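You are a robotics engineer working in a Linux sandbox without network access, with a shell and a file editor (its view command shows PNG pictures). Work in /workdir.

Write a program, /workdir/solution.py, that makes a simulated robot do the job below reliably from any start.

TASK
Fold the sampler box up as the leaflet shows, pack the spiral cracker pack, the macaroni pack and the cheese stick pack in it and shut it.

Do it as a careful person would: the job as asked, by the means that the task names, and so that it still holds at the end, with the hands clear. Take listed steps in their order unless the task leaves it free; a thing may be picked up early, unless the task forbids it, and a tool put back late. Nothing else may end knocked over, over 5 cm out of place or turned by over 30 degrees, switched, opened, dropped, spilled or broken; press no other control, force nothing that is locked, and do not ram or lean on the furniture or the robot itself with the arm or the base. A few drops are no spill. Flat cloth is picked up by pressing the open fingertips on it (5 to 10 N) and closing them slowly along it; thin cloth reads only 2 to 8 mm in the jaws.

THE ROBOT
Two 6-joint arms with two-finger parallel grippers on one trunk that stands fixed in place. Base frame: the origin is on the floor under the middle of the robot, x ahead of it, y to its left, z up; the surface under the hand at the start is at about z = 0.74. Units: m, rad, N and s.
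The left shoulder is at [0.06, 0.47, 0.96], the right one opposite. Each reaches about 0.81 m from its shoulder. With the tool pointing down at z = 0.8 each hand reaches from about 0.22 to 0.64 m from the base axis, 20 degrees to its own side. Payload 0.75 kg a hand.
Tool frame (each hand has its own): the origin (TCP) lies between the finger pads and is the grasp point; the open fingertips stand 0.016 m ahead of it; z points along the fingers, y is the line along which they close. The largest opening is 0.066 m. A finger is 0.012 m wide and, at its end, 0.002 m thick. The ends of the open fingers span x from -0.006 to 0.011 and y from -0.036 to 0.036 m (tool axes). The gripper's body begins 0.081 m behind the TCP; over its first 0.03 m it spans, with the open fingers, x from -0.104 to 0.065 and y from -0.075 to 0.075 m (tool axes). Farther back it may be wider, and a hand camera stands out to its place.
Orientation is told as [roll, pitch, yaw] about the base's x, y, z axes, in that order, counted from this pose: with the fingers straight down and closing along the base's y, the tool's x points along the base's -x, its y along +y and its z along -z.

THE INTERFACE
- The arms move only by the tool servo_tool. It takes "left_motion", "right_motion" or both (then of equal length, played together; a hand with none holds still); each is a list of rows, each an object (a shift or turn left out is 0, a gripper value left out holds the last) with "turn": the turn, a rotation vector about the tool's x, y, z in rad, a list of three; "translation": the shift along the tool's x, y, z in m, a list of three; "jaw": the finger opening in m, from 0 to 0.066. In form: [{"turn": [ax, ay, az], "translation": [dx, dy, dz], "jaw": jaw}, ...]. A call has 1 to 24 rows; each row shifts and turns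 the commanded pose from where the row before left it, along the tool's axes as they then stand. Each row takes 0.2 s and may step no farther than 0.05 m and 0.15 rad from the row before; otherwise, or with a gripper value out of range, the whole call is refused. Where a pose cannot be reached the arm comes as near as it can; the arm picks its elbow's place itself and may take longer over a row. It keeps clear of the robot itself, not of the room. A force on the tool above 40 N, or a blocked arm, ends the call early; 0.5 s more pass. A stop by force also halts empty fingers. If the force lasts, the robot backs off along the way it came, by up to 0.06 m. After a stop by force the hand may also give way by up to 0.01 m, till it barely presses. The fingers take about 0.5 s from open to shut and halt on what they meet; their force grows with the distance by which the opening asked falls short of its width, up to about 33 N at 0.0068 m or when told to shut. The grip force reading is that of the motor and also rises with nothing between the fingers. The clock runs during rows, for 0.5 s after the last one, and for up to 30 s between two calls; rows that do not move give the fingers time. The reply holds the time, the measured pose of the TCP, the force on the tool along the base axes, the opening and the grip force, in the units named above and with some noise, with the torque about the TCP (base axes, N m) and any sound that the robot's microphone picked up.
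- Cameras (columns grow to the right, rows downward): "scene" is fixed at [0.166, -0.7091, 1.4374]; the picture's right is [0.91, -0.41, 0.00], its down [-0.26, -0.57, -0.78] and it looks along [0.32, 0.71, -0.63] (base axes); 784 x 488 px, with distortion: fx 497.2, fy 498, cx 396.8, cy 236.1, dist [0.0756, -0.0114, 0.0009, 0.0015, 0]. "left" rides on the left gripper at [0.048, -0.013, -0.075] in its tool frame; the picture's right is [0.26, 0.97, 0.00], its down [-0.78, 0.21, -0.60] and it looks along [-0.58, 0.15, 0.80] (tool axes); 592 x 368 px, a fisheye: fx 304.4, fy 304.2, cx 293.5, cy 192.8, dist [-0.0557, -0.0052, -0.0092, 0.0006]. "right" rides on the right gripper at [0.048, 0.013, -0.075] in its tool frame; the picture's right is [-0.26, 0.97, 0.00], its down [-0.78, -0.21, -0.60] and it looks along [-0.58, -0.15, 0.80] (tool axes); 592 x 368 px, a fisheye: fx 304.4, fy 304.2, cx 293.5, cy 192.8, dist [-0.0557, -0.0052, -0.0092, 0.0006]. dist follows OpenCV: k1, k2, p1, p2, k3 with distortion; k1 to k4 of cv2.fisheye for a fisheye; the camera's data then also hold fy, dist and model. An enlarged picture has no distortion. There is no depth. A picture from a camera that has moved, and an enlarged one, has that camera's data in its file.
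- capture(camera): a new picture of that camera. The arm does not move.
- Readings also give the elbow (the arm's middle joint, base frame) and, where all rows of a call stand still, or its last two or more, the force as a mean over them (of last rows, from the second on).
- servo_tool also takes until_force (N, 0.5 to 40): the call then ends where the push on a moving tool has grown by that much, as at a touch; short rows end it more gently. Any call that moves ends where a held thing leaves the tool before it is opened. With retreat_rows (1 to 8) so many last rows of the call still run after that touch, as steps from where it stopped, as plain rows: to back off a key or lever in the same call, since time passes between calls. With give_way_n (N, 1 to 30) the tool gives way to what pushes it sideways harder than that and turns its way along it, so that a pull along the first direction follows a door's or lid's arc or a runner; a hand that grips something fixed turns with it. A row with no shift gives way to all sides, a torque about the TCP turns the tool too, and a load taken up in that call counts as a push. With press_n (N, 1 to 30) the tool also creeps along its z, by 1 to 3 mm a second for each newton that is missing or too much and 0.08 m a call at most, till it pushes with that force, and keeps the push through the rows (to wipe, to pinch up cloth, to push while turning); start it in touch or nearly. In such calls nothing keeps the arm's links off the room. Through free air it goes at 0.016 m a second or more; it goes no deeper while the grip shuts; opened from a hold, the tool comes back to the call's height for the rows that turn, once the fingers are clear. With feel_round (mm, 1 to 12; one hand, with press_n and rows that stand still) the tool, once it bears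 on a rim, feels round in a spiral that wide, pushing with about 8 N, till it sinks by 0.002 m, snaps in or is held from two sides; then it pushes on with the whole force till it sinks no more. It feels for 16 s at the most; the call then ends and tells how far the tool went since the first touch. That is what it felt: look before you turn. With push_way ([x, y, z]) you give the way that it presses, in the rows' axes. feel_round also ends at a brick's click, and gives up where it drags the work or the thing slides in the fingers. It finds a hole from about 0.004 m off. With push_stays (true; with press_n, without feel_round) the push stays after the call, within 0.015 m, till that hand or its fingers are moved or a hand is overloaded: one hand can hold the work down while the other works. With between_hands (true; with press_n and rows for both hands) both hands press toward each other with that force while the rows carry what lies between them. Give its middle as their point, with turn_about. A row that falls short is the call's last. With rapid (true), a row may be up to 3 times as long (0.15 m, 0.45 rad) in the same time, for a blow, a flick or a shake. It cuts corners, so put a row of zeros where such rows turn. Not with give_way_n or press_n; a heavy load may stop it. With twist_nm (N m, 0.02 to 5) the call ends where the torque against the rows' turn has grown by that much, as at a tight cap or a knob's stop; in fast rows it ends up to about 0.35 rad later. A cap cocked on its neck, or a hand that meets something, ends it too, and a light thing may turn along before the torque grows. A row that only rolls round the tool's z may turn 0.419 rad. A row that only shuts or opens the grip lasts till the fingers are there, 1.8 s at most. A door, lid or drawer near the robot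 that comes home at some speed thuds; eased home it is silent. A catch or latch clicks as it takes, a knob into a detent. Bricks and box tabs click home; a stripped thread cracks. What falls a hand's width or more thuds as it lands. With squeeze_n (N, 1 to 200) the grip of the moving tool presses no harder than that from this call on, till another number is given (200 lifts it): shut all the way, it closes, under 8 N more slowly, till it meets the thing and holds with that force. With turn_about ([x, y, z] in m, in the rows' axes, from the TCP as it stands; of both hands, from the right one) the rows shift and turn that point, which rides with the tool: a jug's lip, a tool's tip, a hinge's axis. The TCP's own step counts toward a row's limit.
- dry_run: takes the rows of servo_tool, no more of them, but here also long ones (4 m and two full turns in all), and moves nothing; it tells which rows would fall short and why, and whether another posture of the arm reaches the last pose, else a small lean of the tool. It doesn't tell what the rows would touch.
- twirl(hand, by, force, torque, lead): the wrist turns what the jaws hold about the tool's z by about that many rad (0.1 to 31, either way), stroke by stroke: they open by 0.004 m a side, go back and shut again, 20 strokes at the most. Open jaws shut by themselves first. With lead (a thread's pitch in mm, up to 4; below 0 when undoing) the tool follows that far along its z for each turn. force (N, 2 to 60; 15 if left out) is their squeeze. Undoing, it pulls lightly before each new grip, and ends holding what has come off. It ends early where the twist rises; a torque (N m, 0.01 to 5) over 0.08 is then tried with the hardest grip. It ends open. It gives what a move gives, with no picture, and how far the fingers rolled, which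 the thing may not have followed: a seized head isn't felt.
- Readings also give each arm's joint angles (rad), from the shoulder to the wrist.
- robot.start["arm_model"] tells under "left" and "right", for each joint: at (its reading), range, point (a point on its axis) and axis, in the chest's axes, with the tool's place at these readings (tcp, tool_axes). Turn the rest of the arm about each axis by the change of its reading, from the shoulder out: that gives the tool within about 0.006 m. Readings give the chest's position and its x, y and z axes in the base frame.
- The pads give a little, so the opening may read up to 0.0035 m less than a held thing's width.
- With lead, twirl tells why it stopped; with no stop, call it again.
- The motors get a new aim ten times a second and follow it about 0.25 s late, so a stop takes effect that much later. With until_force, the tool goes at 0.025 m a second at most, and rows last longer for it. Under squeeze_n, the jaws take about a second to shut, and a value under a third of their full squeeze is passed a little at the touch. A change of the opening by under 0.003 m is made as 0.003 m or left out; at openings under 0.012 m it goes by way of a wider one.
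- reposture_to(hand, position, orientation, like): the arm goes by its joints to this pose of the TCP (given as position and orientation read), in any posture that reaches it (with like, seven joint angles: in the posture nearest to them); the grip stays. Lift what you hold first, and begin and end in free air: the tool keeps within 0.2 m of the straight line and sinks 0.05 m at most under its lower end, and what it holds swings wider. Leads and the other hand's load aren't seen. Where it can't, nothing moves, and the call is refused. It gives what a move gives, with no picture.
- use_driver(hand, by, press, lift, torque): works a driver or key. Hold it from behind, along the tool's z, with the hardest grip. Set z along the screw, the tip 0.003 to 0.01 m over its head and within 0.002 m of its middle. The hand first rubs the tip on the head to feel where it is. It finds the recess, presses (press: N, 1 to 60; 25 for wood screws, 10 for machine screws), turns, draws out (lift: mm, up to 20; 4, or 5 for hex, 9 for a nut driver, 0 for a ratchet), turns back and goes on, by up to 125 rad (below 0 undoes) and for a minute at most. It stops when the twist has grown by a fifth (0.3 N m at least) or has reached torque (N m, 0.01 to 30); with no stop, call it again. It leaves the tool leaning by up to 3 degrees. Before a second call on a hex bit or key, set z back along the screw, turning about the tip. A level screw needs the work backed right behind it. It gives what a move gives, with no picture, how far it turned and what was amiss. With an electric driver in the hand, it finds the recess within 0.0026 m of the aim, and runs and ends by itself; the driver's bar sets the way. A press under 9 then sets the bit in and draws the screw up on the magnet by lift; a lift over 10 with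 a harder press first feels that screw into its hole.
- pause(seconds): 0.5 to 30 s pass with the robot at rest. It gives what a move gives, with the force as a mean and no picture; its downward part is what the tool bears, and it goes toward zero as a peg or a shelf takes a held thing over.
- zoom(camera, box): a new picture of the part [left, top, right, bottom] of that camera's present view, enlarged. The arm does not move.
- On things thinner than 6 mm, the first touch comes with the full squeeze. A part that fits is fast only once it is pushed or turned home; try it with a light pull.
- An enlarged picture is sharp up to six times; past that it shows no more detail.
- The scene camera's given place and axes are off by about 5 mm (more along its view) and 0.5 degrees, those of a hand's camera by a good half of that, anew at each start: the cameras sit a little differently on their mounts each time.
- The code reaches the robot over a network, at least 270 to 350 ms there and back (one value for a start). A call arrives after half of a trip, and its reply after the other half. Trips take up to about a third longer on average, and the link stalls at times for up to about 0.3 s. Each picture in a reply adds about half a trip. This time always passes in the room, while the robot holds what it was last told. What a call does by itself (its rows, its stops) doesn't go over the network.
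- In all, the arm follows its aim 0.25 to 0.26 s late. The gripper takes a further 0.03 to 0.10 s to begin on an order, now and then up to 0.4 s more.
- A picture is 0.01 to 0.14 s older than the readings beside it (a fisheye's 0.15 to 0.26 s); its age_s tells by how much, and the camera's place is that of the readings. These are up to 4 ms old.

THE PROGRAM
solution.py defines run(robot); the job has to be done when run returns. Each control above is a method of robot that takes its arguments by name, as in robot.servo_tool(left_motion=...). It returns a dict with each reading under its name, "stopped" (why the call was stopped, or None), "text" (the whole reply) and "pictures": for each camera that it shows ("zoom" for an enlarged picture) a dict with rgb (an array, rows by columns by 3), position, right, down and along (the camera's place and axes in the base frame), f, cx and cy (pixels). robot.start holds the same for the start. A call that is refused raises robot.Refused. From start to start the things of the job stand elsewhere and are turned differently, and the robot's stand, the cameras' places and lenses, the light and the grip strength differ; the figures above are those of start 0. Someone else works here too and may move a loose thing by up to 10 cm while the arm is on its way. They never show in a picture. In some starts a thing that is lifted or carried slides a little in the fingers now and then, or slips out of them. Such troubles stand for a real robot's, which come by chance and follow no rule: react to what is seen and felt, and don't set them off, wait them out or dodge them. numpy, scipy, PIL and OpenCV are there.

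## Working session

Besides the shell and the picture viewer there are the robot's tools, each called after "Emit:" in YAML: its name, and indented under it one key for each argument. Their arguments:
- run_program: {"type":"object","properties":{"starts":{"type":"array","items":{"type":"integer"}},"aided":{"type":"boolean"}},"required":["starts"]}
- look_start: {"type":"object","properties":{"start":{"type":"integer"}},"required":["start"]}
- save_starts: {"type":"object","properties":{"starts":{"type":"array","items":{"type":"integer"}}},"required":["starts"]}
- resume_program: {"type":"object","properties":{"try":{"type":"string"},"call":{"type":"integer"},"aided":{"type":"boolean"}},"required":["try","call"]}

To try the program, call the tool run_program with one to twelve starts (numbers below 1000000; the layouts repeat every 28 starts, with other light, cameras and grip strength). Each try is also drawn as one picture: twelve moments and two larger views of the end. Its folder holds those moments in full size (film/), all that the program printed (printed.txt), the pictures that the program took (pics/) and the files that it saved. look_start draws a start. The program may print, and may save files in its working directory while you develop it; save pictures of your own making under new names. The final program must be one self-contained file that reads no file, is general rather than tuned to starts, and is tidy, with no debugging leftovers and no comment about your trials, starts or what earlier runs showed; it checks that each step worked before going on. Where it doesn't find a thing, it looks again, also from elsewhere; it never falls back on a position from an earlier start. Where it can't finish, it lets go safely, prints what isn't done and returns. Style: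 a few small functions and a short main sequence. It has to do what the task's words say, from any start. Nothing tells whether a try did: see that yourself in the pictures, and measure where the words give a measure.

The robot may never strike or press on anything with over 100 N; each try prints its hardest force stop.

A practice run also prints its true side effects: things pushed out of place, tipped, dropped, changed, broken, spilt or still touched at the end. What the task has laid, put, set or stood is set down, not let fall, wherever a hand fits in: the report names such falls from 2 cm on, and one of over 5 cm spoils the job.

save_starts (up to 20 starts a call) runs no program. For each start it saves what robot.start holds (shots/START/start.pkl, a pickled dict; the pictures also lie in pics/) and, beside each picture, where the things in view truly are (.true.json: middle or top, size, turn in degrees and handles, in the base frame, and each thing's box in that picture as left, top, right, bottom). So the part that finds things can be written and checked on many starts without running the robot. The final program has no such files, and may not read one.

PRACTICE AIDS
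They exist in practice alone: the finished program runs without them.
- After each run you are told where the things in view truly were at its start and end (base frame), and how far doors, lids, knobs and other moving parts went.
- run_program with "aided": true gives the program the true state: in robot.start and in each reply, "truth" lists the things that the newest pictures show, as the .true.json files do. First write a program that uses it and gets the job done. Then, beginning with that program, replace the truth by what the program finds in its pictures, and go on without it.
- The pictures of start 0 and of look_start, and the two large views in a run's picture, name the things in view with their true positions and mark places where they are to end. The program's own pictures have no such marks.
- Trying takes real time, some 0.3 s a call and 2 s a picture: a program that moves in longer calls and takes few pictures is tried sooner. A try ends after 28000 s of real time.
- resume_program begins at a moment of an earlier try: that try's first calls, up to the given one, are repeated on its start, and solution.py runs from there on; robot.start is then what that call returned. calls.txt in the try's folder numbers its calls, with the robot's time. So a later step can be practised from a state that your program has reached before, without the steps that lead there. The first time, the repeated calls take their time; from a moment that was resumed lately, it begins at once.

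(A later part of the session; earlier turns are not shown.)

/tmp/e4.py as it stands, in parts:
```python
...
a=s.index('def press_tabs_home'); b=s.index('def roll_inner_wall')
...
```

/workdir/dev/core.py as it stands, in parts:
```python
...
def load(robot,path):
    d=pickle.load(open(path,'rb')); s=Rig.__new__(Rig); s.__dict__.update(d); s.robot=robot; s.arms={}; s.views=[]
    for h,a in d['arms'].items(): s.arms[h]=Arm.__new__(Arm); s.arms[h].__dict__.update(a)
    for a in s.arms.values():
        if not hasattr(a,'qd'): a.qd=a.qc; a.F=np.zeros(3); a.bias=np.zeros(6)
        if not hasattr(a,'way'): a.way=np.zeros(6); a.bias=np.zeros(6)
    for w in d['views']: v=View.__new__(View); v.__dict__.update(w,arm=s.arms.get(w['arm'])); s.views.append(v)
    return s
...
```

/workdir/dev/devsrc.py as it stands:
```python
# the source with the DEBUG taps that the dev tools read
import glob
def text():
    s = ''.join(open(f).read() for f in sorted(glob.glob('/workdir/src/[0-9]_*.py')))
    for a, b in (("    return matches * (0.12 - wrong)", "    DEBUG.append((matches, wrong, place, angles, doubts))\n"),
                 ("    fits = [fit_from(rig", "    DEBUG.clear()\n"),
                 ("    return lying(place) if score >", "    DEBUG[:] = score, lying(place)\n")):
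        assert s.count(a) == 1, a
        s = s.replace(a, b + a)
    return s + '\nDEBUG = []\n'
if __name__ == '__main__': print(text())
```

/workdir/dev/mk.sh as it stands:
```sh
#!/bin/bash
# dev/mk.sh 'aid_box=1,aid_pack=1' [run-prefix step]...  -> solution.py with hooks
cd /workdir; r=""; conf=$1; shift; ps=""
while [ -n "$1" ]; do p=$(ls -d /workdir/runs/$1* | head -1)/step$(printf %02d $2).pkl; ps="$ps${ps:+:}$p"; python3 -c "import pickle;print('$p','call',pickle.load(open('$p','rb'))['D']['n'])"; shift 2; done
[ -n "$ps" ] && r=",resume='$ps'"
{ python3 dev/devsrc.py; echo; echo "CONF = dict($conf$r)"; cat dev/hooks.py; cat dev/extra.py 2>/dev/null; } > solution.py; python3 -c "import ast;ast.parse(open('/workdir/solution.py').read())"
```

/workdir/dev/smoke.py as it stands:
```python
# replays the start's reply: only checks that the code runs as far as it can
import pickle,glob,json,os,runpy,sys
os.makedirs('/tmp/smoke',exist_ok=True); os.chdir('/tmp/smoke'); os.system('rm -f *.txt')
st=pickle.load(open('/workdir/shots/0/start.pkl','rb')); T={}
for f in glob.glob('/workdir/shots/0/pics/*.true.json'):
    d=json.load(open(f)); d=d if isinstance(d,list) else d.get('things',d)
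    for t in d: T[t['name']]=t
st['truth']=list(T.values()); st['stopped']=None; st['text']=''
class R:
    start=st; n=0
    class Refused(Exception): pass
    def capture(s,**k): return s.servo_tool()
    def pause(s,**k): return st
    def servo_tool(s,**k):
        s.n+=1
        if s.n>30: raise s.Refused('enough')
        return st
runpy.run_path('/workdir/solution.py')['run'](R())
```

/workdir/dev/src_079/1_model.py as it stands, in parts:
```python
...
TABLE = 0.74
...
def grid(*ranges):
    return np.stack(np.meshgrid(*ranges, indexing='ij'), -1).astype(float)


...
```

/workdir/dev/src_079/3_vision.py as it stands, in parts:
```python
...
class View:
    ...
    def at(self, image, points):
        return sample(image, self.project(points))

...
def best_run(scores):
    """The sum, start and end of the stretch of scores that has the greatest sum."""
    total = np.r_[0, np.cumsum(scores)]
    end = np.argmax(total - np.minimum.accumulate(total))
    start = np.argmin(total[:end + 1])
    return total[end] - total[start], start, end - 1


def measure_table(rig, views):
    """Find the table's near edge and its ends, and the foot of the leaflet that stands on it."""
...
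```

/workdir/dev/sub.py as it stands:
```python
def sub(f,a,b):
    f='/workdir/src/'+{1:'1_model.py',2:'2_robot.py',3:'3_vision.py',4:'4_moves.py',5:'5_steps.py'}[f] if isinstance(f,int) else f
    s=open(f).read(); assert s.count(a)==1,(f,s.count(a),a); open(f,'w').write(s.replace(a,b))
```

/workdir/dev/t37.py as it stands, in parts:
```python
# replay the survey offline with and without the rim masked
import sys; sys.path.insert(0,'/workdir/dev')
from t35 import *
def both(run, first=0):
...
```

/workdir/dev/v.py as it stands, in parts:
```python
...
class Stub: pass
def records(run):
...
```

```bash
cd /workdir && cat > dev/t38.py <<'E'
# store the table maps of surveys for tuning measure_table
import sys; sys.path.insert(0,'/workdir/dev')
import t37, v as VV
from t35 import *
import t35
out={}
orig=t37.measure_table
def spy(rig, views):
    xs, ys = np.arange(0.1, 0.95, 0.002), np.arange(-0.8, 0.8, 0.004)
    cells = grid(xs, ys, [TABLE])[:, :, 0]
    spy.last=(sum(view.at(view.table, cells) for view in views), sum(view.at(view.card, cells) for view in views))
    orig(rig,views)
t37.measure_table=spy
for run in sys.argv[2:]:
    try:
        rig=t37.both(run)
    except Exception as e: print(run,'ERR',repr(e)); continue
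    L=None
    for r in records(run):
        for n,t in r['truth'].items():
            if 'leaflet' in n: L=t
    out[run]=(spy.last,L,rig.edge,rig.leaflet)
pickle.dump(out,open(sys.argv[1],'wb'))
E
ls runs | grep "^07[45-8]" | tr '\n' ' '; A=$(ls runs | grep "^07[568]" | awk 'NR%2==0'); B=$(ls runs | grep "^07[568]" | awk 'NR%2==1'); (python3 dev/t38.py /tmp/ma.pkl $A > /tmp/a.txt 2>&1 & python3 dev/t38.py /tmp/mb.pkl $B > /tmp/b.txt 2>&1; wait); cat /tmp/a.txt /tmp/b.txt | cut -c1-150
```

```text
074_start30 074_start31 074_start33 074_start34 074_start36 074_start37 074_start38 074_start40 075_start13 075_start14 075_start15 075_start16 075_start17 075_start18 075_start19 075_start21 075_start22 075_start23 075_start26 075_start37 076_start100 076_start101 076_start102 076_start103 076_start104 076_start105 076_start106 076_start107 076_start108 076_start109 076_start110 076_start111 077_start196 077_start197 077_start198 077_start199 077_start200 077_start201 077_start202 077_start203 077_start204 077_start205 077_start206 077_start207 078_start208 078_start209 078_start210 078_start211 078_start212 078_start213 078_start214 078_start215 078_start216 078_start217 078_start218 078_start219 075_start14 0 edge-true 3 [-0.75  0.55] [ 0.65 -0.16  0.08] fits 18 s0 s0 l5 l2 l5 l12 l4 l2 l15 l5 r6 r5 r13 r5 r8 r1 r5 r2
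075_start16 0 edge-true 7 [-0.75  0.55] [ 0.55 -0.12  0.1 ] fits 18 s0 s0 l2 l3 l6 l2 l4 l7 l10 l8 r14 r2 r12 r4 r2 r4 r4 r5
075_start18 0 edge-true -1 [-0.7  0.6] [ 0.65 -0.24  0.17] fits 18 s1 s0 l8 l4 l2 l5 l10 l4 l6 l6 r3 r18 r15 r2 r8 r16 r7 r6
075_start21 0 edge-true 5 [-0.8  0.5] [ 0.56 -0.13  0.13] fits 18 s0 s0 l6 l2 l18 l9 l2 l14 l2 l5 r22 r2 r7 r8 r1 s0 l3 r5
075_start23 0 edge-true 3 [-0.65  0.65] [ 0.6  -0.2   0.22] fits 18 s0 s0 l13 l8 l5 l5 l5 l5 l3 l4 r12 r21 r2 r4 r8 r9 r4 r21
075_start37 0 edge-true -1 [-0.65  0.64] [ 0.59 -0.01  0.22] fits 18 s0 s0 l5 l17 l2 l3 l9 l3 l10 l5 r9 r3 r20 r7 r7 r5 r14 r5
076_start101 0 edge-true 5 [-0.6   0.69] [ 0.65 -0.16  0.25] fits 18 s1 s1 l8 l479 l10 l1 l2 l5 l1 l8 r9 r13 r8 r2 r13 r10 r9 r7
076_start103 0 edge-true -1 [-0.64  0.65] [ 0.64 -0.1   0.14] fits 18 s1 s1 l6 l6 l7 l4 l15 l2 l12 l3 r4 r3 r19 r2 r4 r2 r2 r3
076_start105 0 edge-true 3 [-0.8  0.5] [ 0.55 -0.13  0.13] fits 18 s0 s0 l4 l3 l12 l18 l12 l5 l9 l5 r10 r3 r6 r3 r22 r9 r2 r7
076_start107 0 edge-true 3 [-0.65  0.64] [ 0.6  -0.2   0.22] fits 18 s0 s0 l5 l5 l3 l13 l8 l11 l6 l5 r12 r4 r4 r2 r1 r12 r8 r6
076_start109 0 edge-true 3 [-0.76  0.54] [ 0.6  -0.18  0.08] fits 18 s1 s0 l3 l26 l19 l7 l27 l4 l3 l0 r5 r10 r2 r4 r12 r1 r4 r5
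076_start111 0 edge-true 7 [-0.75  0.55] [ 0.71 -0.29  0.12] fits 18 s1 s1 l2 l3 l6 l3 l5 l10 l4 l12 r9 r9 r3 r2 r5 r14 r12 r5
078_start209 0 edge-true 1 [-0.76  0.54] [ 0.59 -0.33  0.08] fits 18 s1 s1 l1 l2 l8 l12 l9 l2 l2 l21 r2 r4 r14 r3 r4 r4 r2 r6
078_start211 0 edge-true 7 [-0.75  0.55] [ 0.65 -0.3   0.11] fits 16 l6 l23 l4 l3 l2 l3 l4 l4 r4 r8 r4 r7 r37 r12 r2 r6
078_start213 0 edge-true 9 [-0.6  0.7] [ 0.65 -0.16  0.25] fits 18 s1 s1 l2 l2 l7 l1 l2 l9 l5 l4 r5 r8 r6 r2 r8 r3 r11 r7
078_start215 0 edge-true 5 [-0.66  0.64] [ 0.64 -0.25  0.03] fits 18 s0 s0 l10 l2 l5 l7 l9 l13 l8 l4 r1 r2 r5 r2 r3 r11 r1 r5
078_start217 0 edge-true 5 [-0.8  0.5] [ 0.55 -0.16  0.04] fits 18 s1 s1 l5 l11 l12 l13 l12 l7 l2 l4 r7 r4 r3 r6 r9 r5 r2 r5
078_start219 0 edge-true 3 [-0.64  0.65] [ 0.6  -0.11  0.22] fits 18 s0 s0 l5 l6 l11 l3 l20 l2 l17 l10 r14 r8 r2 r6 r14 r9 r7 r6
075_start13 0 edge-true -1 [-0.75  0.55] [ 0.59 -0.3   0.08] fits 18 s1 s1 l8 l2 l3 l4 l7 l5 l6 l13 r30 r5 r5 r6 r15 r2 r3 r5
075_start15 0 edge-true 7 [-0.75  0.55] [ 0.65 -0.3   0.11] fits 18 s0 s0 l4 l13 l12 l7 l4 l1 l4 l6 r8 r8 r27 r8 r8 r2 r3 r2
075_start17 0 edge-true -3 [-0.6   0.69] [ 0.65 -0.16  0.25] fits 17 s0 s0 l9 l2 l2 l5 l3 l3 l1 r10 r10 r3 r9 r17 r4 r14 r4
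075_start19 0 edge-true 1 [-0.65  0.65] [0.65 0.08 0.14] fits 17 s0 s0 l13 l1 l3 l11 l2 l6 l10 r4 r23 r4 r1 r7 r5 r10 r12
075_start22 0 edge-true 3 [-0.59  0.7 ] [ 0.65 -0.1   0.27] fits 18 s1 s0 l13 l4 l3 l5 l17 l16 l5 l8 r8 r10 r3 r4 r5 r5 r10 r7
075_start26 0 edge-true 3 [-0.65  0.65] [ 0.58 -0.15  0.2 ] fits 18 s0 s0 l7 l2 l7 l3 l2 l18 l6 l8 r14 r4 r3 r7 r11 r18 r4 r3
076_start100 0 edge-true 9 [-0.75  0.55] [ 0.55 -0.3   0.11] fits 18 s0 s0 l2 l3 l4 l6 l6 l8 l6 l8 r2 r7 r3 r3 r5 r2 r5 r7
076_start102 0 edge-true 1 [-0.7  0.6] [ 0.65 -0.24  0.17] fits 18 s0 s0 l10 l5 l4 l11 l8 l2 l11 l6 r3 r2 r16 r10 r8 r2 r16 r7
076_start104 0 edge-true 1 [-0.75  0.54] [ 0.7  -0.3   0.11] fits 18 s0 s1 l3 l55 l3 l6 l10 l5 l9 l8 r4 r2 r5 r3 r20 r14 r19 r5
076_start106 0 edge-true 5 [-0.6  0.7] [ 0.65 -0.11  0.26] fits 18 s0 s0 l5 l3 l2 l2 l16 l25 l20 l3 r6 r5 r5 r1 r2 r9 r3 r10
076_start108 0 edge-true 1 [-0.75  0.54] [ 0.54 -0.3   0.12] fits 18 s0 s0 l10 l7 l9 l3 l1 l5 l6 l6 r6 r7 r3 r2 r2 r1 r9 r10
076_start110 0 edge-true 5 [-0.65  0.65] [ 0.58 -0.17  0.2 ] fits 18 s0 s1 l12 l1 l5 l2 l4 l5 l19 l6 r18 r5 r5 r4 r9 r3 r14 r8
078_start208 0 edge-true 1 [-0.64  0.65] [ 0.58 -0.2   0.01] fits 18 s0 s0 l12 l4 l5 l6 l8 l4 l7 l1 r6 r2 r3 r7 r2 r11 r4 r3
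078_start210 0 edge-true 1 [-0.75  0.55] [ 0.65 -0.15  0.1 ] fits 18 s0 s0 l18 l5 l6 l2 l6 l5 l3 l11 r8 r4 r13 r9 r3 r4 r1 r4
078_start212 0 edge-true 7 [-0.75  0.54] [ 0.55 -0.15  0.11] fits 18 s0 s0 l2 l12 l3 l2 l3 l6 l9 l8 r6 r2 r3 r1 r2 r6 r3 r1
078_start214 0 edge-true 1 [-0.7  0.6] [ 0.65 -0.24  0.17] fits 18 s2 s2 l9 l3 l3 l5 l12 l2 l1 l10 r3 r2 r12 r3 r1 r6 r5 r3
078_start216 0 edge-true 1 [-0.74  0.55] [ 0.7  -0.27  0.11] fits 18 s0 s0 l5 l15 l10 l5 l7 l16 l3 l2 r5 r6 r4 r3 r5 r14 r10 r13
078_start218 0 edge-true 1 [-0.6  0.7] [ 0.65 -0.15  0.26] fits 18 s0 s0 l6 l6 l11 l4 l10 l18 l3 l3 r2 r5 r1 r4 r11 r13 r8 r3
```

```bash
cd /workdir && cat > dev/t39.py <<'E'
import pickle, numpy as np, cv2
out={**pickle.load(open('/tmp/ma.pkl','rb')),**pickle.load(open('/tmp/mb.pkl','rb'))}
xs, ys = np.arange(0.1, 0.95, 0.002), np.arange(-0.8, 0.8, 0.004)
ims=[]
for run,((table,card),L,edge,leaf) in sorted(out.items()):
    near=int(round((edge-0.1)/0.002)); top=np.minimum(1,table+card)
    c=np.array(L['centre'][:2]); y=np.radians(L['yaw']); d=np.array([np.cos(y),np.sin(y)]); n=np.array([-d[1],d[0]]); n*=np.sign(n[0])
    f=c-n*L['size'][1]/2; a,b=f+d*.21,f-d*.21
    # fixed width, slanted
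    best=[]
    for i in range(near+150,near+200):
        s=np.convolve(top[i-10:i].sum(0)-top[i:i+10].sum(0),np.ones(104),'valid'); best.append((s.max(),i,s.argmax()))
    _,i,r=max(best)
    print(run,'true foot %.3f..%.3f y %.3f %.3f'%(min(a[0],b[0]),max(a[0],b[0]),min(a[1],b[1]),max(a[1],b[1])),'| old dx %4.0f dy %4.0f %4.0f'%(1000*(leaf[0]-f[0]),1000*(leaf[1]-min(a[1],b[1])),1000*(leaf[2]-max(a[1],b[1]))),'| new dx %4.0f dy %4.0f'%(1000*(xs[i]-f[0]),1000*(ys[r]+.206-f[1])))
    im=np.uint8(np.dstack([np.minimum(card,1),np.minimum(table,1),0*top])*255)[near+100:near+240,60:340].copy()
    cv2.line(im,(int((a[1]+.8)/.004)-60,int((a[0]-.1)/.002)-near-100),(int((b[1]+.8)/.004)-60,int((b[0]-.1)/.002)-near-100),(0,0,255),1); ims.append(im)
sheet=np.vstack([np.hstack(ims[k:k+6]) for k in range(0,36,6)]); cv2.imwrite('/workdir/pics/m.png',sheet[...,::-1])
E
python3 dev/t39.py
```

```text
075_start13 true foot 0.594..0.594 y -0.334 0.086 | old dx   -3 dy   34   -2 | new dx    3 dy    2
075_start14 true foot 0.623..0.652 y -0.315 0.104 | old dx    8 dy  151  -28 | new dx   10 dy  148
075_start15 true foot 0.645..0.645 y -0.310 0.110 | old dx    5 dy    6   -2 | new dx   11 dy    2
075_start16 true foot 0.543..0.550 y -0.301 0.119 | old dx    7 dy  181  -15 | new dx    3 dy   -7
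075_start17 true foot 0.645..0.645 y -0.160 0.260 | old dx    7 dy    0   -8 | new dx   11 dy   -4
075_start18 true foot 0.645..0.645 y -0.246 0.174 | old dx    1 dy    6   -2 | new dx    5 dy    2
075_start19 true foot 0.622..0.644 y -0.276 0.143 | old dx   19 dy  356   -3 | new dx   15 dy  133
075_start21 true foot 0.540..0.547 y -0.283 0.137 | old dx   14 dy  155   -5 | new dx    8 dy   -5
075_start22 true foot 0.635..0.650 y -0.157 0.263 | old dx    7 dy   57    5 | new dx    5 dy    9
075_start23 true foot 0.589..0.596 y -0.200 0.220 | old dx    3 dy    4   -4 | new dx    5 dy   -0
075_start26 true foot 0.568..0.583 y -0.214 0.206 | old dx    4 dy   62   -2 | new dx    6 dy    2
075_start37 true foot 0.579..0.601 y -0.189 0.230 | old dx    4 dy  177   -6 | new dx   -6 dy   -6
076_start100 true foot 0.533..0.548 y -0.306 0.114 | old dx    7 dy    2   -6 | new dx    9 dy   -2
076_start101 true foot 0.645..0.645 y -0.160 0.260 | old dx    7 dy    0   -8 | new dx   11 dy   -4
076_start102 true foot 0.645..0.645 y -0.246 0.174 | old dx    1 dy    6   -2 | new dx    5 dy    2
076_start103 true foot 0.622..0.644 y -0.276 0.143 | old dx   11 dy  176    1 | new dx    3 dy    5
076_start104 true foot 0.696..0.696 y -0.310 0.110 | old dx    5 dy    6   -2 | new dx    7 dy    2
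076_start105 true foot 0.540..0.547 y -0.283 0.137 | old dx    6 dy  155   -5 | new dx    8 dy   -1
076_start106 true foot 0.635..0.650 y -0.157 0.263 | old dx    9 dy   45    1 | new dx    7 dy    5
076_start107 true foot 0.589..0.596 y -0.200 0.220 | old dx    3 dy   -0   -4 | new dx    3 dy   -0
076_start108 true foot 0.534..0.541 y -0.298 0.122 | old dx    2 dy    2   -6 | new dx    8 dy   -2
076_start109 true foot 0.574..0.596 y -0.315 0.104 | old dx   13 dy  139  -24 | new dx   11 dy  100
076_start110 true foot 0.568..0.583 y -0.214 0.206 | old dx    6 dy   46   -6 | new dx    6 dy   -2
076_start111 true foot 0.694..0.701 y -0.298 0.122 | old dx   12 dy    6    2 | new dx   10 dy    6
078_start208 true foot 0.579..0.594 y -0.202 0.218 | old dx   -3 dy    2 -210 | new dx   -1 dy   -6
078_start209 true foot 0.594..0.594 y -0.334 0.086 | old dx   -1 dy    6   -2 | new dx    3 dy    2
078_start210 true foot 0.623..0.652 y -0.315 0.104 | old dx    8 dy  163   -8 | new dx    8 dy  144
078_start211 true foot 0.645..0.645 y -0.310 0.110 | old dx    5 dy    6   -2 | new dx   11 dy    2
078_start212 true foot 0.540..0.547 y -0.305 0.115 | old dx   10 dy  153   -7 | new dx    4 dy   -7
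078_start213 true foot 0.644..0.644 y -0.160 0.260 | old dx    8 dy    0   -8 | new dx   12 dy   -4
078_start214 true foot 0.645..0.645 y -0.246 0.174 | old dx    3 dy    6   -2 | new dx    5 dy    2
078_start215 true foot 0.622..0.644 y -0.276 0.143 | old dx    3 dy   28 -115 | new dx    3 dy   -3
078_start216 true foot 0.696..0.696 y -0.310 0.110 | old dx    3 dy   42   -2 | new dx    7 dy    2
078_start217 true foot 0.547..0.554 y -0.282 0.138 | old dx    3 dy  118 -102 | new dx    3 dy   -2
078_start218 true foot 0.635..0.650 y -0.157 0.263 | old dx    7 dy    9    1 | new dx    5 dy    5
078_start219 true foot 0.589..0.596 y -0.200 0.220 | old dx    3 dy   92   -4 | new dx    7 dy  156
```

View /workdir/pics/m.png

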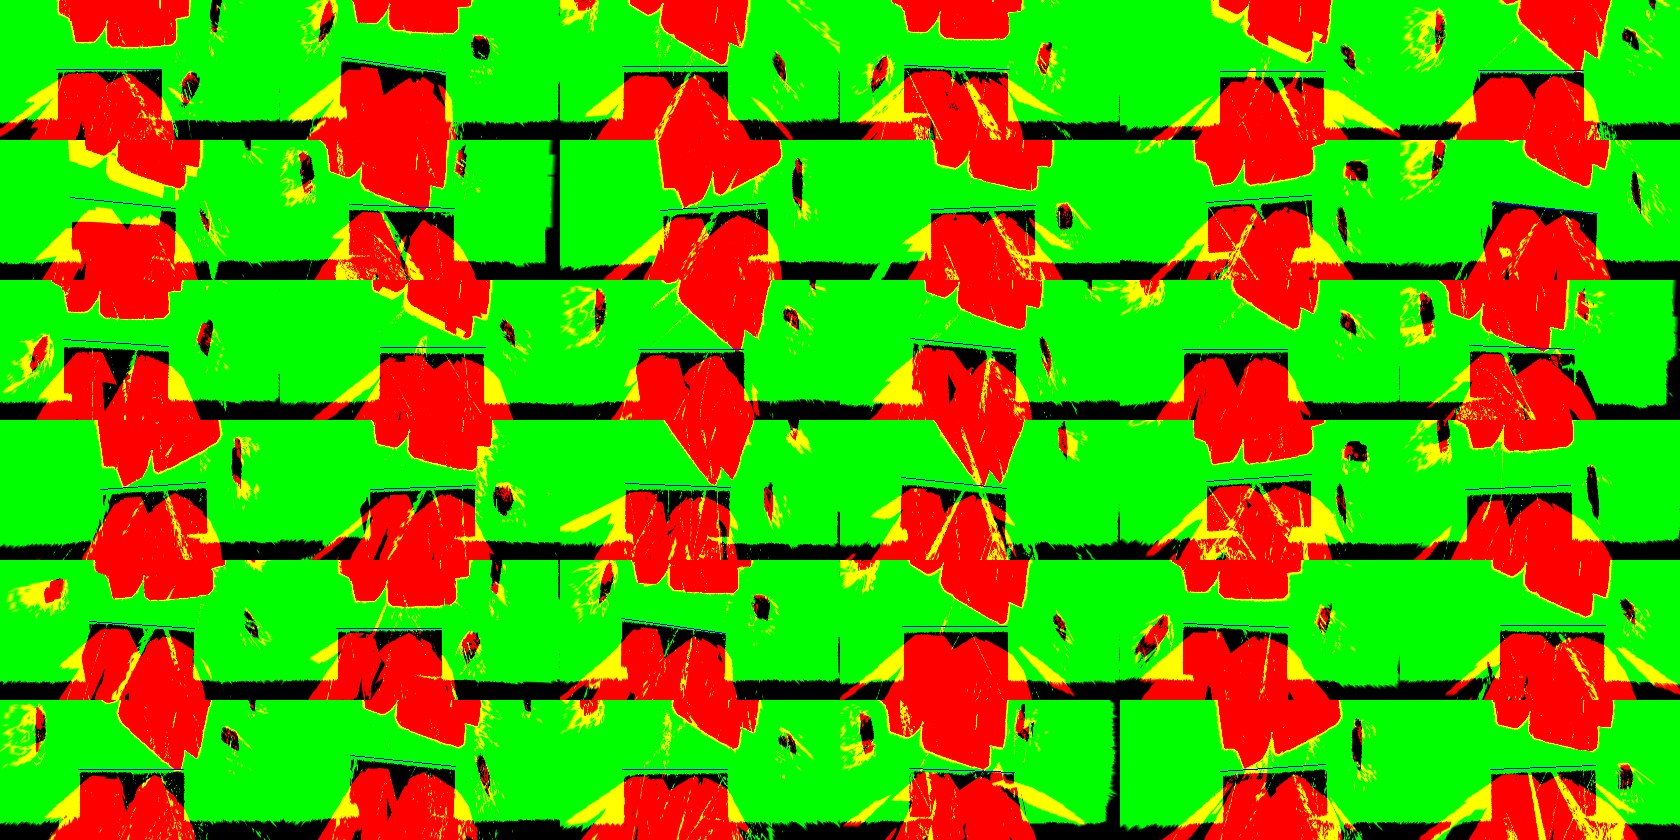

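```bash
cd /workdir && python3 - <<'E'
import sys; sys.path.insert(0,'/workdir/dev')
from sub import sub
sub(3, '''def best_run(scores):
    """The sum, start and end of the stretch of scores that has the greatest sum."""
    total = np.r_[0, np.cumsum(scores)]
    end = np.argmax(total - np.minimum.accumulate(total))
    start = np.argmin(total[:end + 1])
    return total[end] - total[start], start, end - 1
''', '''def best_stretch(scores, length):
    """Where the stretch of that length begins whose scores have the greatest sum."""
    return np.convolve(scores, np.ones(length), 'valid').argmax()
''')
sub(3, '''    near = np.convolve(np.minimum(table.sum(1), 40) - 20, np.ones(220), 'valid').argmax()
    right = np.convolve(np.minimum(table[near:near + 220], 2).sum(0), np.ones(325), 'valid').argmax()
    rig.edge, rig.ends = xs[near], (ys[right], ys[right + 324])
    top = np.minimum(1, table + sum(view.at(view.card, cells) for view in views))
    _, right, left, foot = max(best_run(top[i - 4] - top[i + 4] - 0.4) + (i,) for i in range(near + 150, near + 200))
    rig.leaflet = xs[foot], ys[right], ys[left]
''', '''    near = best_stretch(np.minimum(table.sum(1), 40), 220)
    end = best_stretch(np.minimum(table[near:near + 220], 2).sum(0), 325)
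    bare = np.minimum(table[near + 150:near + 200, end + 40:end + 285], 1)
    right = best_stretch(-bare[30:].sum(0), 104)
    foot = np.convolve(bare[:, right:right + 104].sum(1), np.repeat([-1, 1], 6), 'valid').argmax() + 5
    rig.edge, rig.ends = xs[near], ys[[end, end + 324]]
    rig.leaflet = xs[near + 150 + foot], *ys[end + 40 + right + np.array([0, 104])]
''')
E
cat > dev/t40.py <<'E'
import sys; sys.path.insert(0,'/workdir/dev')
from v import *
out={**pickle.load(open('/tmp/ma.pkl','rb')),**pickle.load(open('/tmp/mb.pkl','rb'))}
for run,((table,card),L,edge,leaf) in sorted(out.items()):
    v=Stub(); v.table=table; v.at=lambda im,c: im; g=Stub(); measure_table(g,[v])
    c=np.array(L['centre'][:2]); y=np.radians(L['yaw']); d=np.array([np.cos(y),np.sin(y)]); n=np.array([-d[1],d[0]]); n*=np.sign(n[0])
    f=c-n*L['size'][1]/2
    print(run[4:], 'de %.0f old %.0f new %.0f dy %.0f %.0f'%(1000*(g.edge-edge),1000*(leaf[0]-f[0]),1000*(g.leaflet[0]-f[0]),1000*(g.leaflet[1]-f[1]+.21),1000*(g.leaflet[2]-f[1]-.21)), end=' | ')
E
python3 dev/t40.py
```

```text
start13 de 0 old -3 new 3 dy 6 2 | start14 de 0 old 8 new 8 dy -0 -4 | start15 de 0 old 5 new 9 dy 6 2 | start16 de 0 old 7 new 5 dy -3 -7 | start17 de 0 old 7 new 9 dy 0 -4 | start18 de 0 old 1 new 5 dy 6 2 | start19 de 0 old 19 new 37 dy 5 1 | start21 de 0 old 14 new 8 dy 3 -1 | start22 de 0 old 7 new 9 dy 13 9 | start23 de 0 old 3 new 7 dy 4 -0 | start26 de 0 old 4 new 8 dy 6 2 | start37 de 0 old 4 new 0 dy -2 -6 | start100 de 0 old 7 new 9 dy 2 -2 | start101 de 0 old 7 new 11 dy 0 -4 | start102 de 0 old 1 new 5 dy 2 -2 | start103 de 0 old 11 new 5 dy 5 1 | start104 de 0 old 5 new 5 dy 6 2 | start105 de 0 old 6 new 8 dy 3 -1 | start106 de 0 old 9 new 9 dy 9 5 | start107 de 0 old 3 new 5 dy 4 -0 | start108 de 0 old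 2 new 6 dy -2 -6 | start109 de 0 old 13 new 11 dy -0 -4 | start110 de 0 old 6 new 8 dy 2 -2 | start111 de 0 old 12 new 10 dy 10 6 | start208 de 0 old -3 new 1 dy -6 -10 | start209 de 0 old -1 new 3 dy 6 2 | start210 de 0 old 8 new 0 dy -0 -4 | start211 de 0 old 5 new 9 dy 6 2 | start212 de 0 old 10 new 4 dy -3 -7 | start213 de 0 old 8 new 12 dy 0 -4 | start214 de 0 old 3 new 5 dy 6 2 | start215 de 0 old 3 new 5 dy -3 -7 | start216 de 0 old 3 new 7 dy 6 2 | start217 de 0 old 3 new 3 dy 2 -2 | start218 de 0 old 7 new 7 dy 9 5 | start219 de 0 old 3 new 7 dy 8 4 | 
```

```bash
cd /workdir && python3 - <<'E'
import sys; sys.path.insert(0,'/workdir/dev')
from sub import sub
sub(3, "'valid').argmax() + 5\n", "'valid').argmax() + 4\n")
E
dev/mk.sh 'aid_box=0,aid_pack=0' && (python3 dev/smoke.py 2>&1 | tail -3) && (timeout 560 python3 dev/fake2.py 2 9 2>&1 | tail -12 | cut -c1-200)
```

```text
stopped enough
START 2
    place [0.382 0.034 0.   ] edge 0.255
    put the spiral cracker pack in | lift:998<look<find_pack llim=0.069
  robot 900s calls 306 pics 76 cpu 7s
START 9
    place [0.382 0.034 0.   ] edge 0.255
    put the spiral cracker pack in | lift:998<look<find_pack llim=0.068
  robot 902s calls 305 pics 76 cpu 7s
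```

```bash
cd /workdir && dev/mk.sh 'aid_box=0,aid_pack=0,stop=1' 078_start211 17 078_start218 17 078_start209 17
```

```text
/workdir/runs/078_start211/step17.pkl call 558
/workdir/runs/078_start218/step17.pkl call 549
/workdir/runs/078_start209/step17.pkl call 539
```

Emit:
resume_program:
  try: "runs/078_start211"
  call: 558
  aided: true

```text
start 211: the program ran to its end; ended at 1318 s after 28 calls; force stops 0; side effects: none; picture: runs/080_start211/film.png
truly, at the start (base frame, m): sampler box middle [0.47, 0.006, 0.741], turned 163.0 degrees; spiral cracker pack middle [0.634, 0.306, 0.754], turned 145.0 degrees; sampler box inside top [0.469, 0.004, 0.743], turned 163.0 degrees; macaroni pack middle [0.409, 0.263, 0.754], turned -73.0 degrees; cheese stick pack middle [0.499, -0.454, 0.754], turned -21.0 degrees; sampler box right back ear middle [0.332, -0.065, 0.741], turned to 0.0 degrees (shut 90.0, open 0.0); sampler box right lid wing middle [0.312, -0.169, 0.741], turned to 0.0 degrees (shut 90.0, open 0.0); sampler box back wall middle [0.439, -0.097, 0.741], turned to -0.0 degrees (shut 90.0, open 0.0); sampler box lid middle [0.41, -0.195, 0.741], turned to 0.0 degrees (shut 90.0, open 0.0); sampler box right side middle [0.362, 0.038, 0.741], turned to 0.0 degrees (shut 90.0, open 0.0); sampler box lid flap middle [0.382, -0.288, 0.741], turned to 0.0 degrees (shut 90.0, open 0.0); sampler box left back ear middle [0.546, -0.129, 0.741], turned to 0.0 degrees (shut 90.0, open 0.0); sampler box right front ear middle [0.393, 0.141, 0.741], turned to -0.0 degrees (shut 90.0, open 0.0); sampler box left lid wing middle [0.506, -0.227, 0.741], turned to 0.0 degrees (shut 90.0, open 0.0); sampler box left side middle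 [0.577, -0.027, 0.741], turned to 0.0 degrees (shut 90.0, open 0.0); sampler box front wall middle [0.5, 0.108, 0.741], turned to -0.0 degrees (shut 90.0, open 0.0)
truly, at the end (base frame, m): sampler box middle [0.409, 0.029, 0.741], turned -179.0 degrees; sampler box inside top [0.409, 0.027, 0.743], turned -179.0 degrees; sampler box wall top middle [0.408, 0.107, 0.792], turned to 93.0 degrees (shut 90.0, open 0.0); sampler box front wall middle [0.408, 0.11, 0.767], turned to 89.5 degrees (shut 90.0, open 0.0); sampler box inner wall middle [0.408, 0.103, 0.767], turned to 86.2 degrees (shut 90.0, open 0.0); sampler box lid flap middle [0.408, 0.099, 0.771], turned to 87.0 degrees (shut 90.0, open 0.0)
truly, parts that move: sampler box right back ear turns from 90 (shut) to 0 (open) degrees: 0 at the start, 0 to 93.9 on the way, 89.6 at the end; sampler box right lid wing turns from 90 (shut) to 0 (open) degrees: 0 at the start, 0 to 97.2 on the way, 96.7 at the end; sampler box back wall turns from 90 (shut) to 0 (open) degrees: -0 at the start, -0 to 90.6 on the way, 87.6 at the end; sampler box lid turns from 90 (shut) to 0 (open) degrees: 0 at the start, -1 to 92.7 on the way, 92.7 at the end; sampler box right side turns from 90 (shut) to 0 (open) degrees: 0 at the start, 0 to 91.2 on the way, 91.2 at the end; sampler box lid flap turns from 90 (shut) to 0 (open) degrees: 0 at the start, 0 to 112 on the way, 87 at the end; sampler box left back ear turns from 90 (shut) to 0 (open) degrees: 0 at the start, 0 to 94.1 on the way, 89.9 at the end; sampler box right front ear turns from 90 (shut) to 0 (open) degrees: -0 at the start, -0 to -0 on the way, -0 at the end
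done
```

```bash
cd /workdir && cut -c1-210 runs/080_start211/moves.txt | tail -26
```

```text
561 lower_lid:1608<shut_lid r[2 9 137] e[2 1 4] F[-5 -7 1] w0.0 g0 | F=91 N=91 Fb=94 front=90 top=93 inner=86 back=91 lid=47 Fw=97 Nw=97 flap=57 (412,45,0.9) 
562 lower_lid:1611<shut_lid l[1 108 64] e[1 0 -0] F[-0 1 -4] w66.0 g0 | F=91 N=91 Fb=94 front=90 top=93 inner=86 back=91 lid=48 Fw=97 Nw=97 flap=57 (412,45,0.9) 
563 lower_lid:1612<shut_lid r[1 34 98] e[1 3 4] F[-5 -7 1] w0.0 g0 | F=91 N=91 Fb=94 front=90 top=93 inner=86 back=91 lid=68 Fw=97 Nw=97 flap=57 (412,45,0.8) 
564 settle:395<tuck_flap l[1 110 64] e[1 2 -0] F[2 0 -3] w66.0 g0 | F=91 N=91 Fb=94 front=90 top=93 inner=86 back=91 lid=69 Fw=97 Nw=97 flap=57 (412,45,0.8) 
565 settle:395<tuck_flap l[-1 107 64] e[-1 -1 -0] F[6 -3 -2] w66.0 g0 | F=91 N=91 Fb=94 front=90 top=93 inner=86 back=91 lid=69 Fw=97 Nw=97 flap=57 (412,45,0.8) 
566 settle:395<tuck_flap l[1 108 65] e[1 -0 1] F[-1 1 -2] w66.0 g0 | F=91 N=91 Fb=94 front=90 top=93 inner=86 back=91 lid=69 Fw=97 Nw=97 flap=57 (412,45,0.8) 
567 settle:395<tuck_flap r[-2 31 94] e[-2 0 -0] F[-0 -0 2] w0.0 g0 | F=91 N=91 Nb=94 front=90 top=93 inner=86 back=91 lid=70 Fw=97 Nw=97 flap=57 (412,45,0.8) 
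568 settle:395<tuck_flap r[-2 30 93] e[-2 -0 -1] F[-2 -1 2] w0.0 g0 | F=91 N=91 Nb=94 front=90 top=93 inner=86 back=91 lid=70 Fw=97 Nw=97 flap=57 (412,45,0.8) 
569 settle:395<tuck_flap r[-1 30 93] e[-1 -1 -1] F[-2 -2 2] w0.0 g0 | F=91 N=91 Fb=94 front=90 top=93 inner=86 back=91 lid=70 Fw=97 Nw=97 flap=57 (412,45,0.8) 
570 tuck_flap:1625<shut_lid l[3 83 66] e[3 0 1] F[-4 6 1] w66.0 g0 r[2 23 103] e[2 -3 -3] F[6 6 -1] w0.0 g0 | F=91 N=91 Fb=94 front=90 top=93 inner=86 back=86 lid=71 Fw=97 Nw=97 flap=84 (413,45,0.8) 
571 tuck_flap:1625<shut_lid l[3 69 64] e[3 3 -1] F[-4 7 -1] w66.0 g0 r[4 23 105] e[4 -3 -1] F[5 4 -0] w0.0 g0 | F=91 N=91 Fb=94 front=90 top=93 inner=86 back=85 lid=70 Fw=97 Nw=97 flap=105 (414,44,0.8) 
572 tuck_flap:1625<shut_lid l[2 67 63] e[2 1 -1] F[-2 5 -1] w10.3 g0 r[5 29 103] e[5 -1 5] F[-5 -7 4] w0.0 g0 | F=91 N=91 Fb=93 front=90 top=93 inner=86 back=90 lid=67 Fw=97 Nw=97 flap=111 (413,43,1.4) 
573 tuck_flap:1625<shut_lid l[-1 66 59] e[-1 0 -3] F[5 -2 -3] w66.0 g0 r[5 31 95] e[5 -2 5] F[-3 -6 3] w0.0 g0 | F=91 N=91 Fb=93 front=90 top=93 inner=86 back=90 lid=71 Fw=97 Nw=97 flap=112 (414,40,0.7) 
574 tuck_flap:1625<shut_lid l[-2 63 62] e[-2 -5 1] F[5 -5 -2] w9.9 g0 r[5 33 85] e[5 -1 3] F[-5 -7 3] w0.0 g0 | F=91 N=91 Fb=92 front=90 top=93 inner=86 back=86 lid=81 Fw=97 Nw=97 flap=92 (414,29,0.3) 
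575 tuck_flap:1625<shut_lid l[-3 68 62] e[-3 -6 2] F[5 -4 -3] w65.8 g0 r[5 34 78] e[5 -2 4] F[-5 -7 3] w0.0 g0 | F=91 N=91 Fb=91 front=90 top=93 inner=86 back=87 lid=83 Fw=97 Nw=97 flap=92 (414,30,0.6) 
576 tuck_flap:1629<shut_lid l[-1 114 99] e[-1 -1 -1] F[5 -3 -3] w65.8 g0 | F=91 N=91 Fb=91 front=90 top=93 inner=86 back=87 lid=83 Fw=97 Nw=97 flap=92 (414,30,0.6) 
577 shut_lid:1640<traced r[4 37 62] e[4 -1 5] F[-3 -5 3] w0.0 g0 | F=91 N=91 Fb=90 front=90 top=93 inner=86 back=87 lid=90 Fw=97 Nw=97 flap=89 (414,30,0.6) 
578 settle:395<shut_lid r[0 38 57] e[0 0 0] F[-2 -3 2] w0.0 g0 | F=91 N=91 Fb=90 front=90 top=93 inner=86 back=88 lid=91 Fw=97 Nw=97 flap=88 (413,30,0.7) 
580 lift:1001<park r[-4 36 88] e[-3 -2 -7] F[-0 -1 -2] w0.0 g0 | F=91 N=91 Nb=90 front=90 top=93 inner=86 back=88 lid=93 Fw=97 Nw=97 flap=87 (413,30,0.8) 
581 travel:384<park r[-119 -469 259] e[0 -5 -1] F[4 1 2] w0.0 g0 | F=91 N=91 Nb=90 front=90 top=93 inner=86 back=88 lid=93 Fw=97 Nw=97 flap=87 (413,30,0.8) 
582 travel:384<look l[-60 21 116] e[3 -1 5] F[-0 2 -3] w65.8 g0 | F=91 N=91 Nb=90 front=90 top=93 inner=86 back=88 lid=93 Fw=97 Nw=97 flap=87 (413,30,0.8) 
  fit 583 inspect:887<shut_lid 0.6 m169 w0.00 m169 w0.00 err [ 1.1  1.4 -0.2] back=83/88 lid=96/93 flap=87?/87
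584 withdraw:1655<<module> l[-59 35 117] e[1 -0 1] F[0 -1 -3] w65.8 g0 | F=91 N=91 Nb=90 front=90 top=93 inner=86 back=88 lid=93 Fw=97 Nw=97 flap=87 (413,30,0.8) 
585 withdraw:1656<<module> l[-68 46 152] e[2 0 -2] F[3 -4 -1] w65.8 g0 | F=91 N=91 Nb=90 front=90 top=93 inner=86 back=88 lid=93 Fw=97 Nw=97 flap=87 (413,30,0.8) 
586 travel:384<park l[-114 389 258] e[-4 -1 -2] F[3 -2 2] w65.8 g0 | front=90 top=93 inner=86 flap=87 (413,30,0.9) 
END @586 t=1317 real=52 front=90 top=93 inner=86 flap=87 (413,30,0.9)
```

```bash
cd /workdir && dev/mk.sh 'aid_box=0,aid_pack=0'
```

```text
(no output)
```

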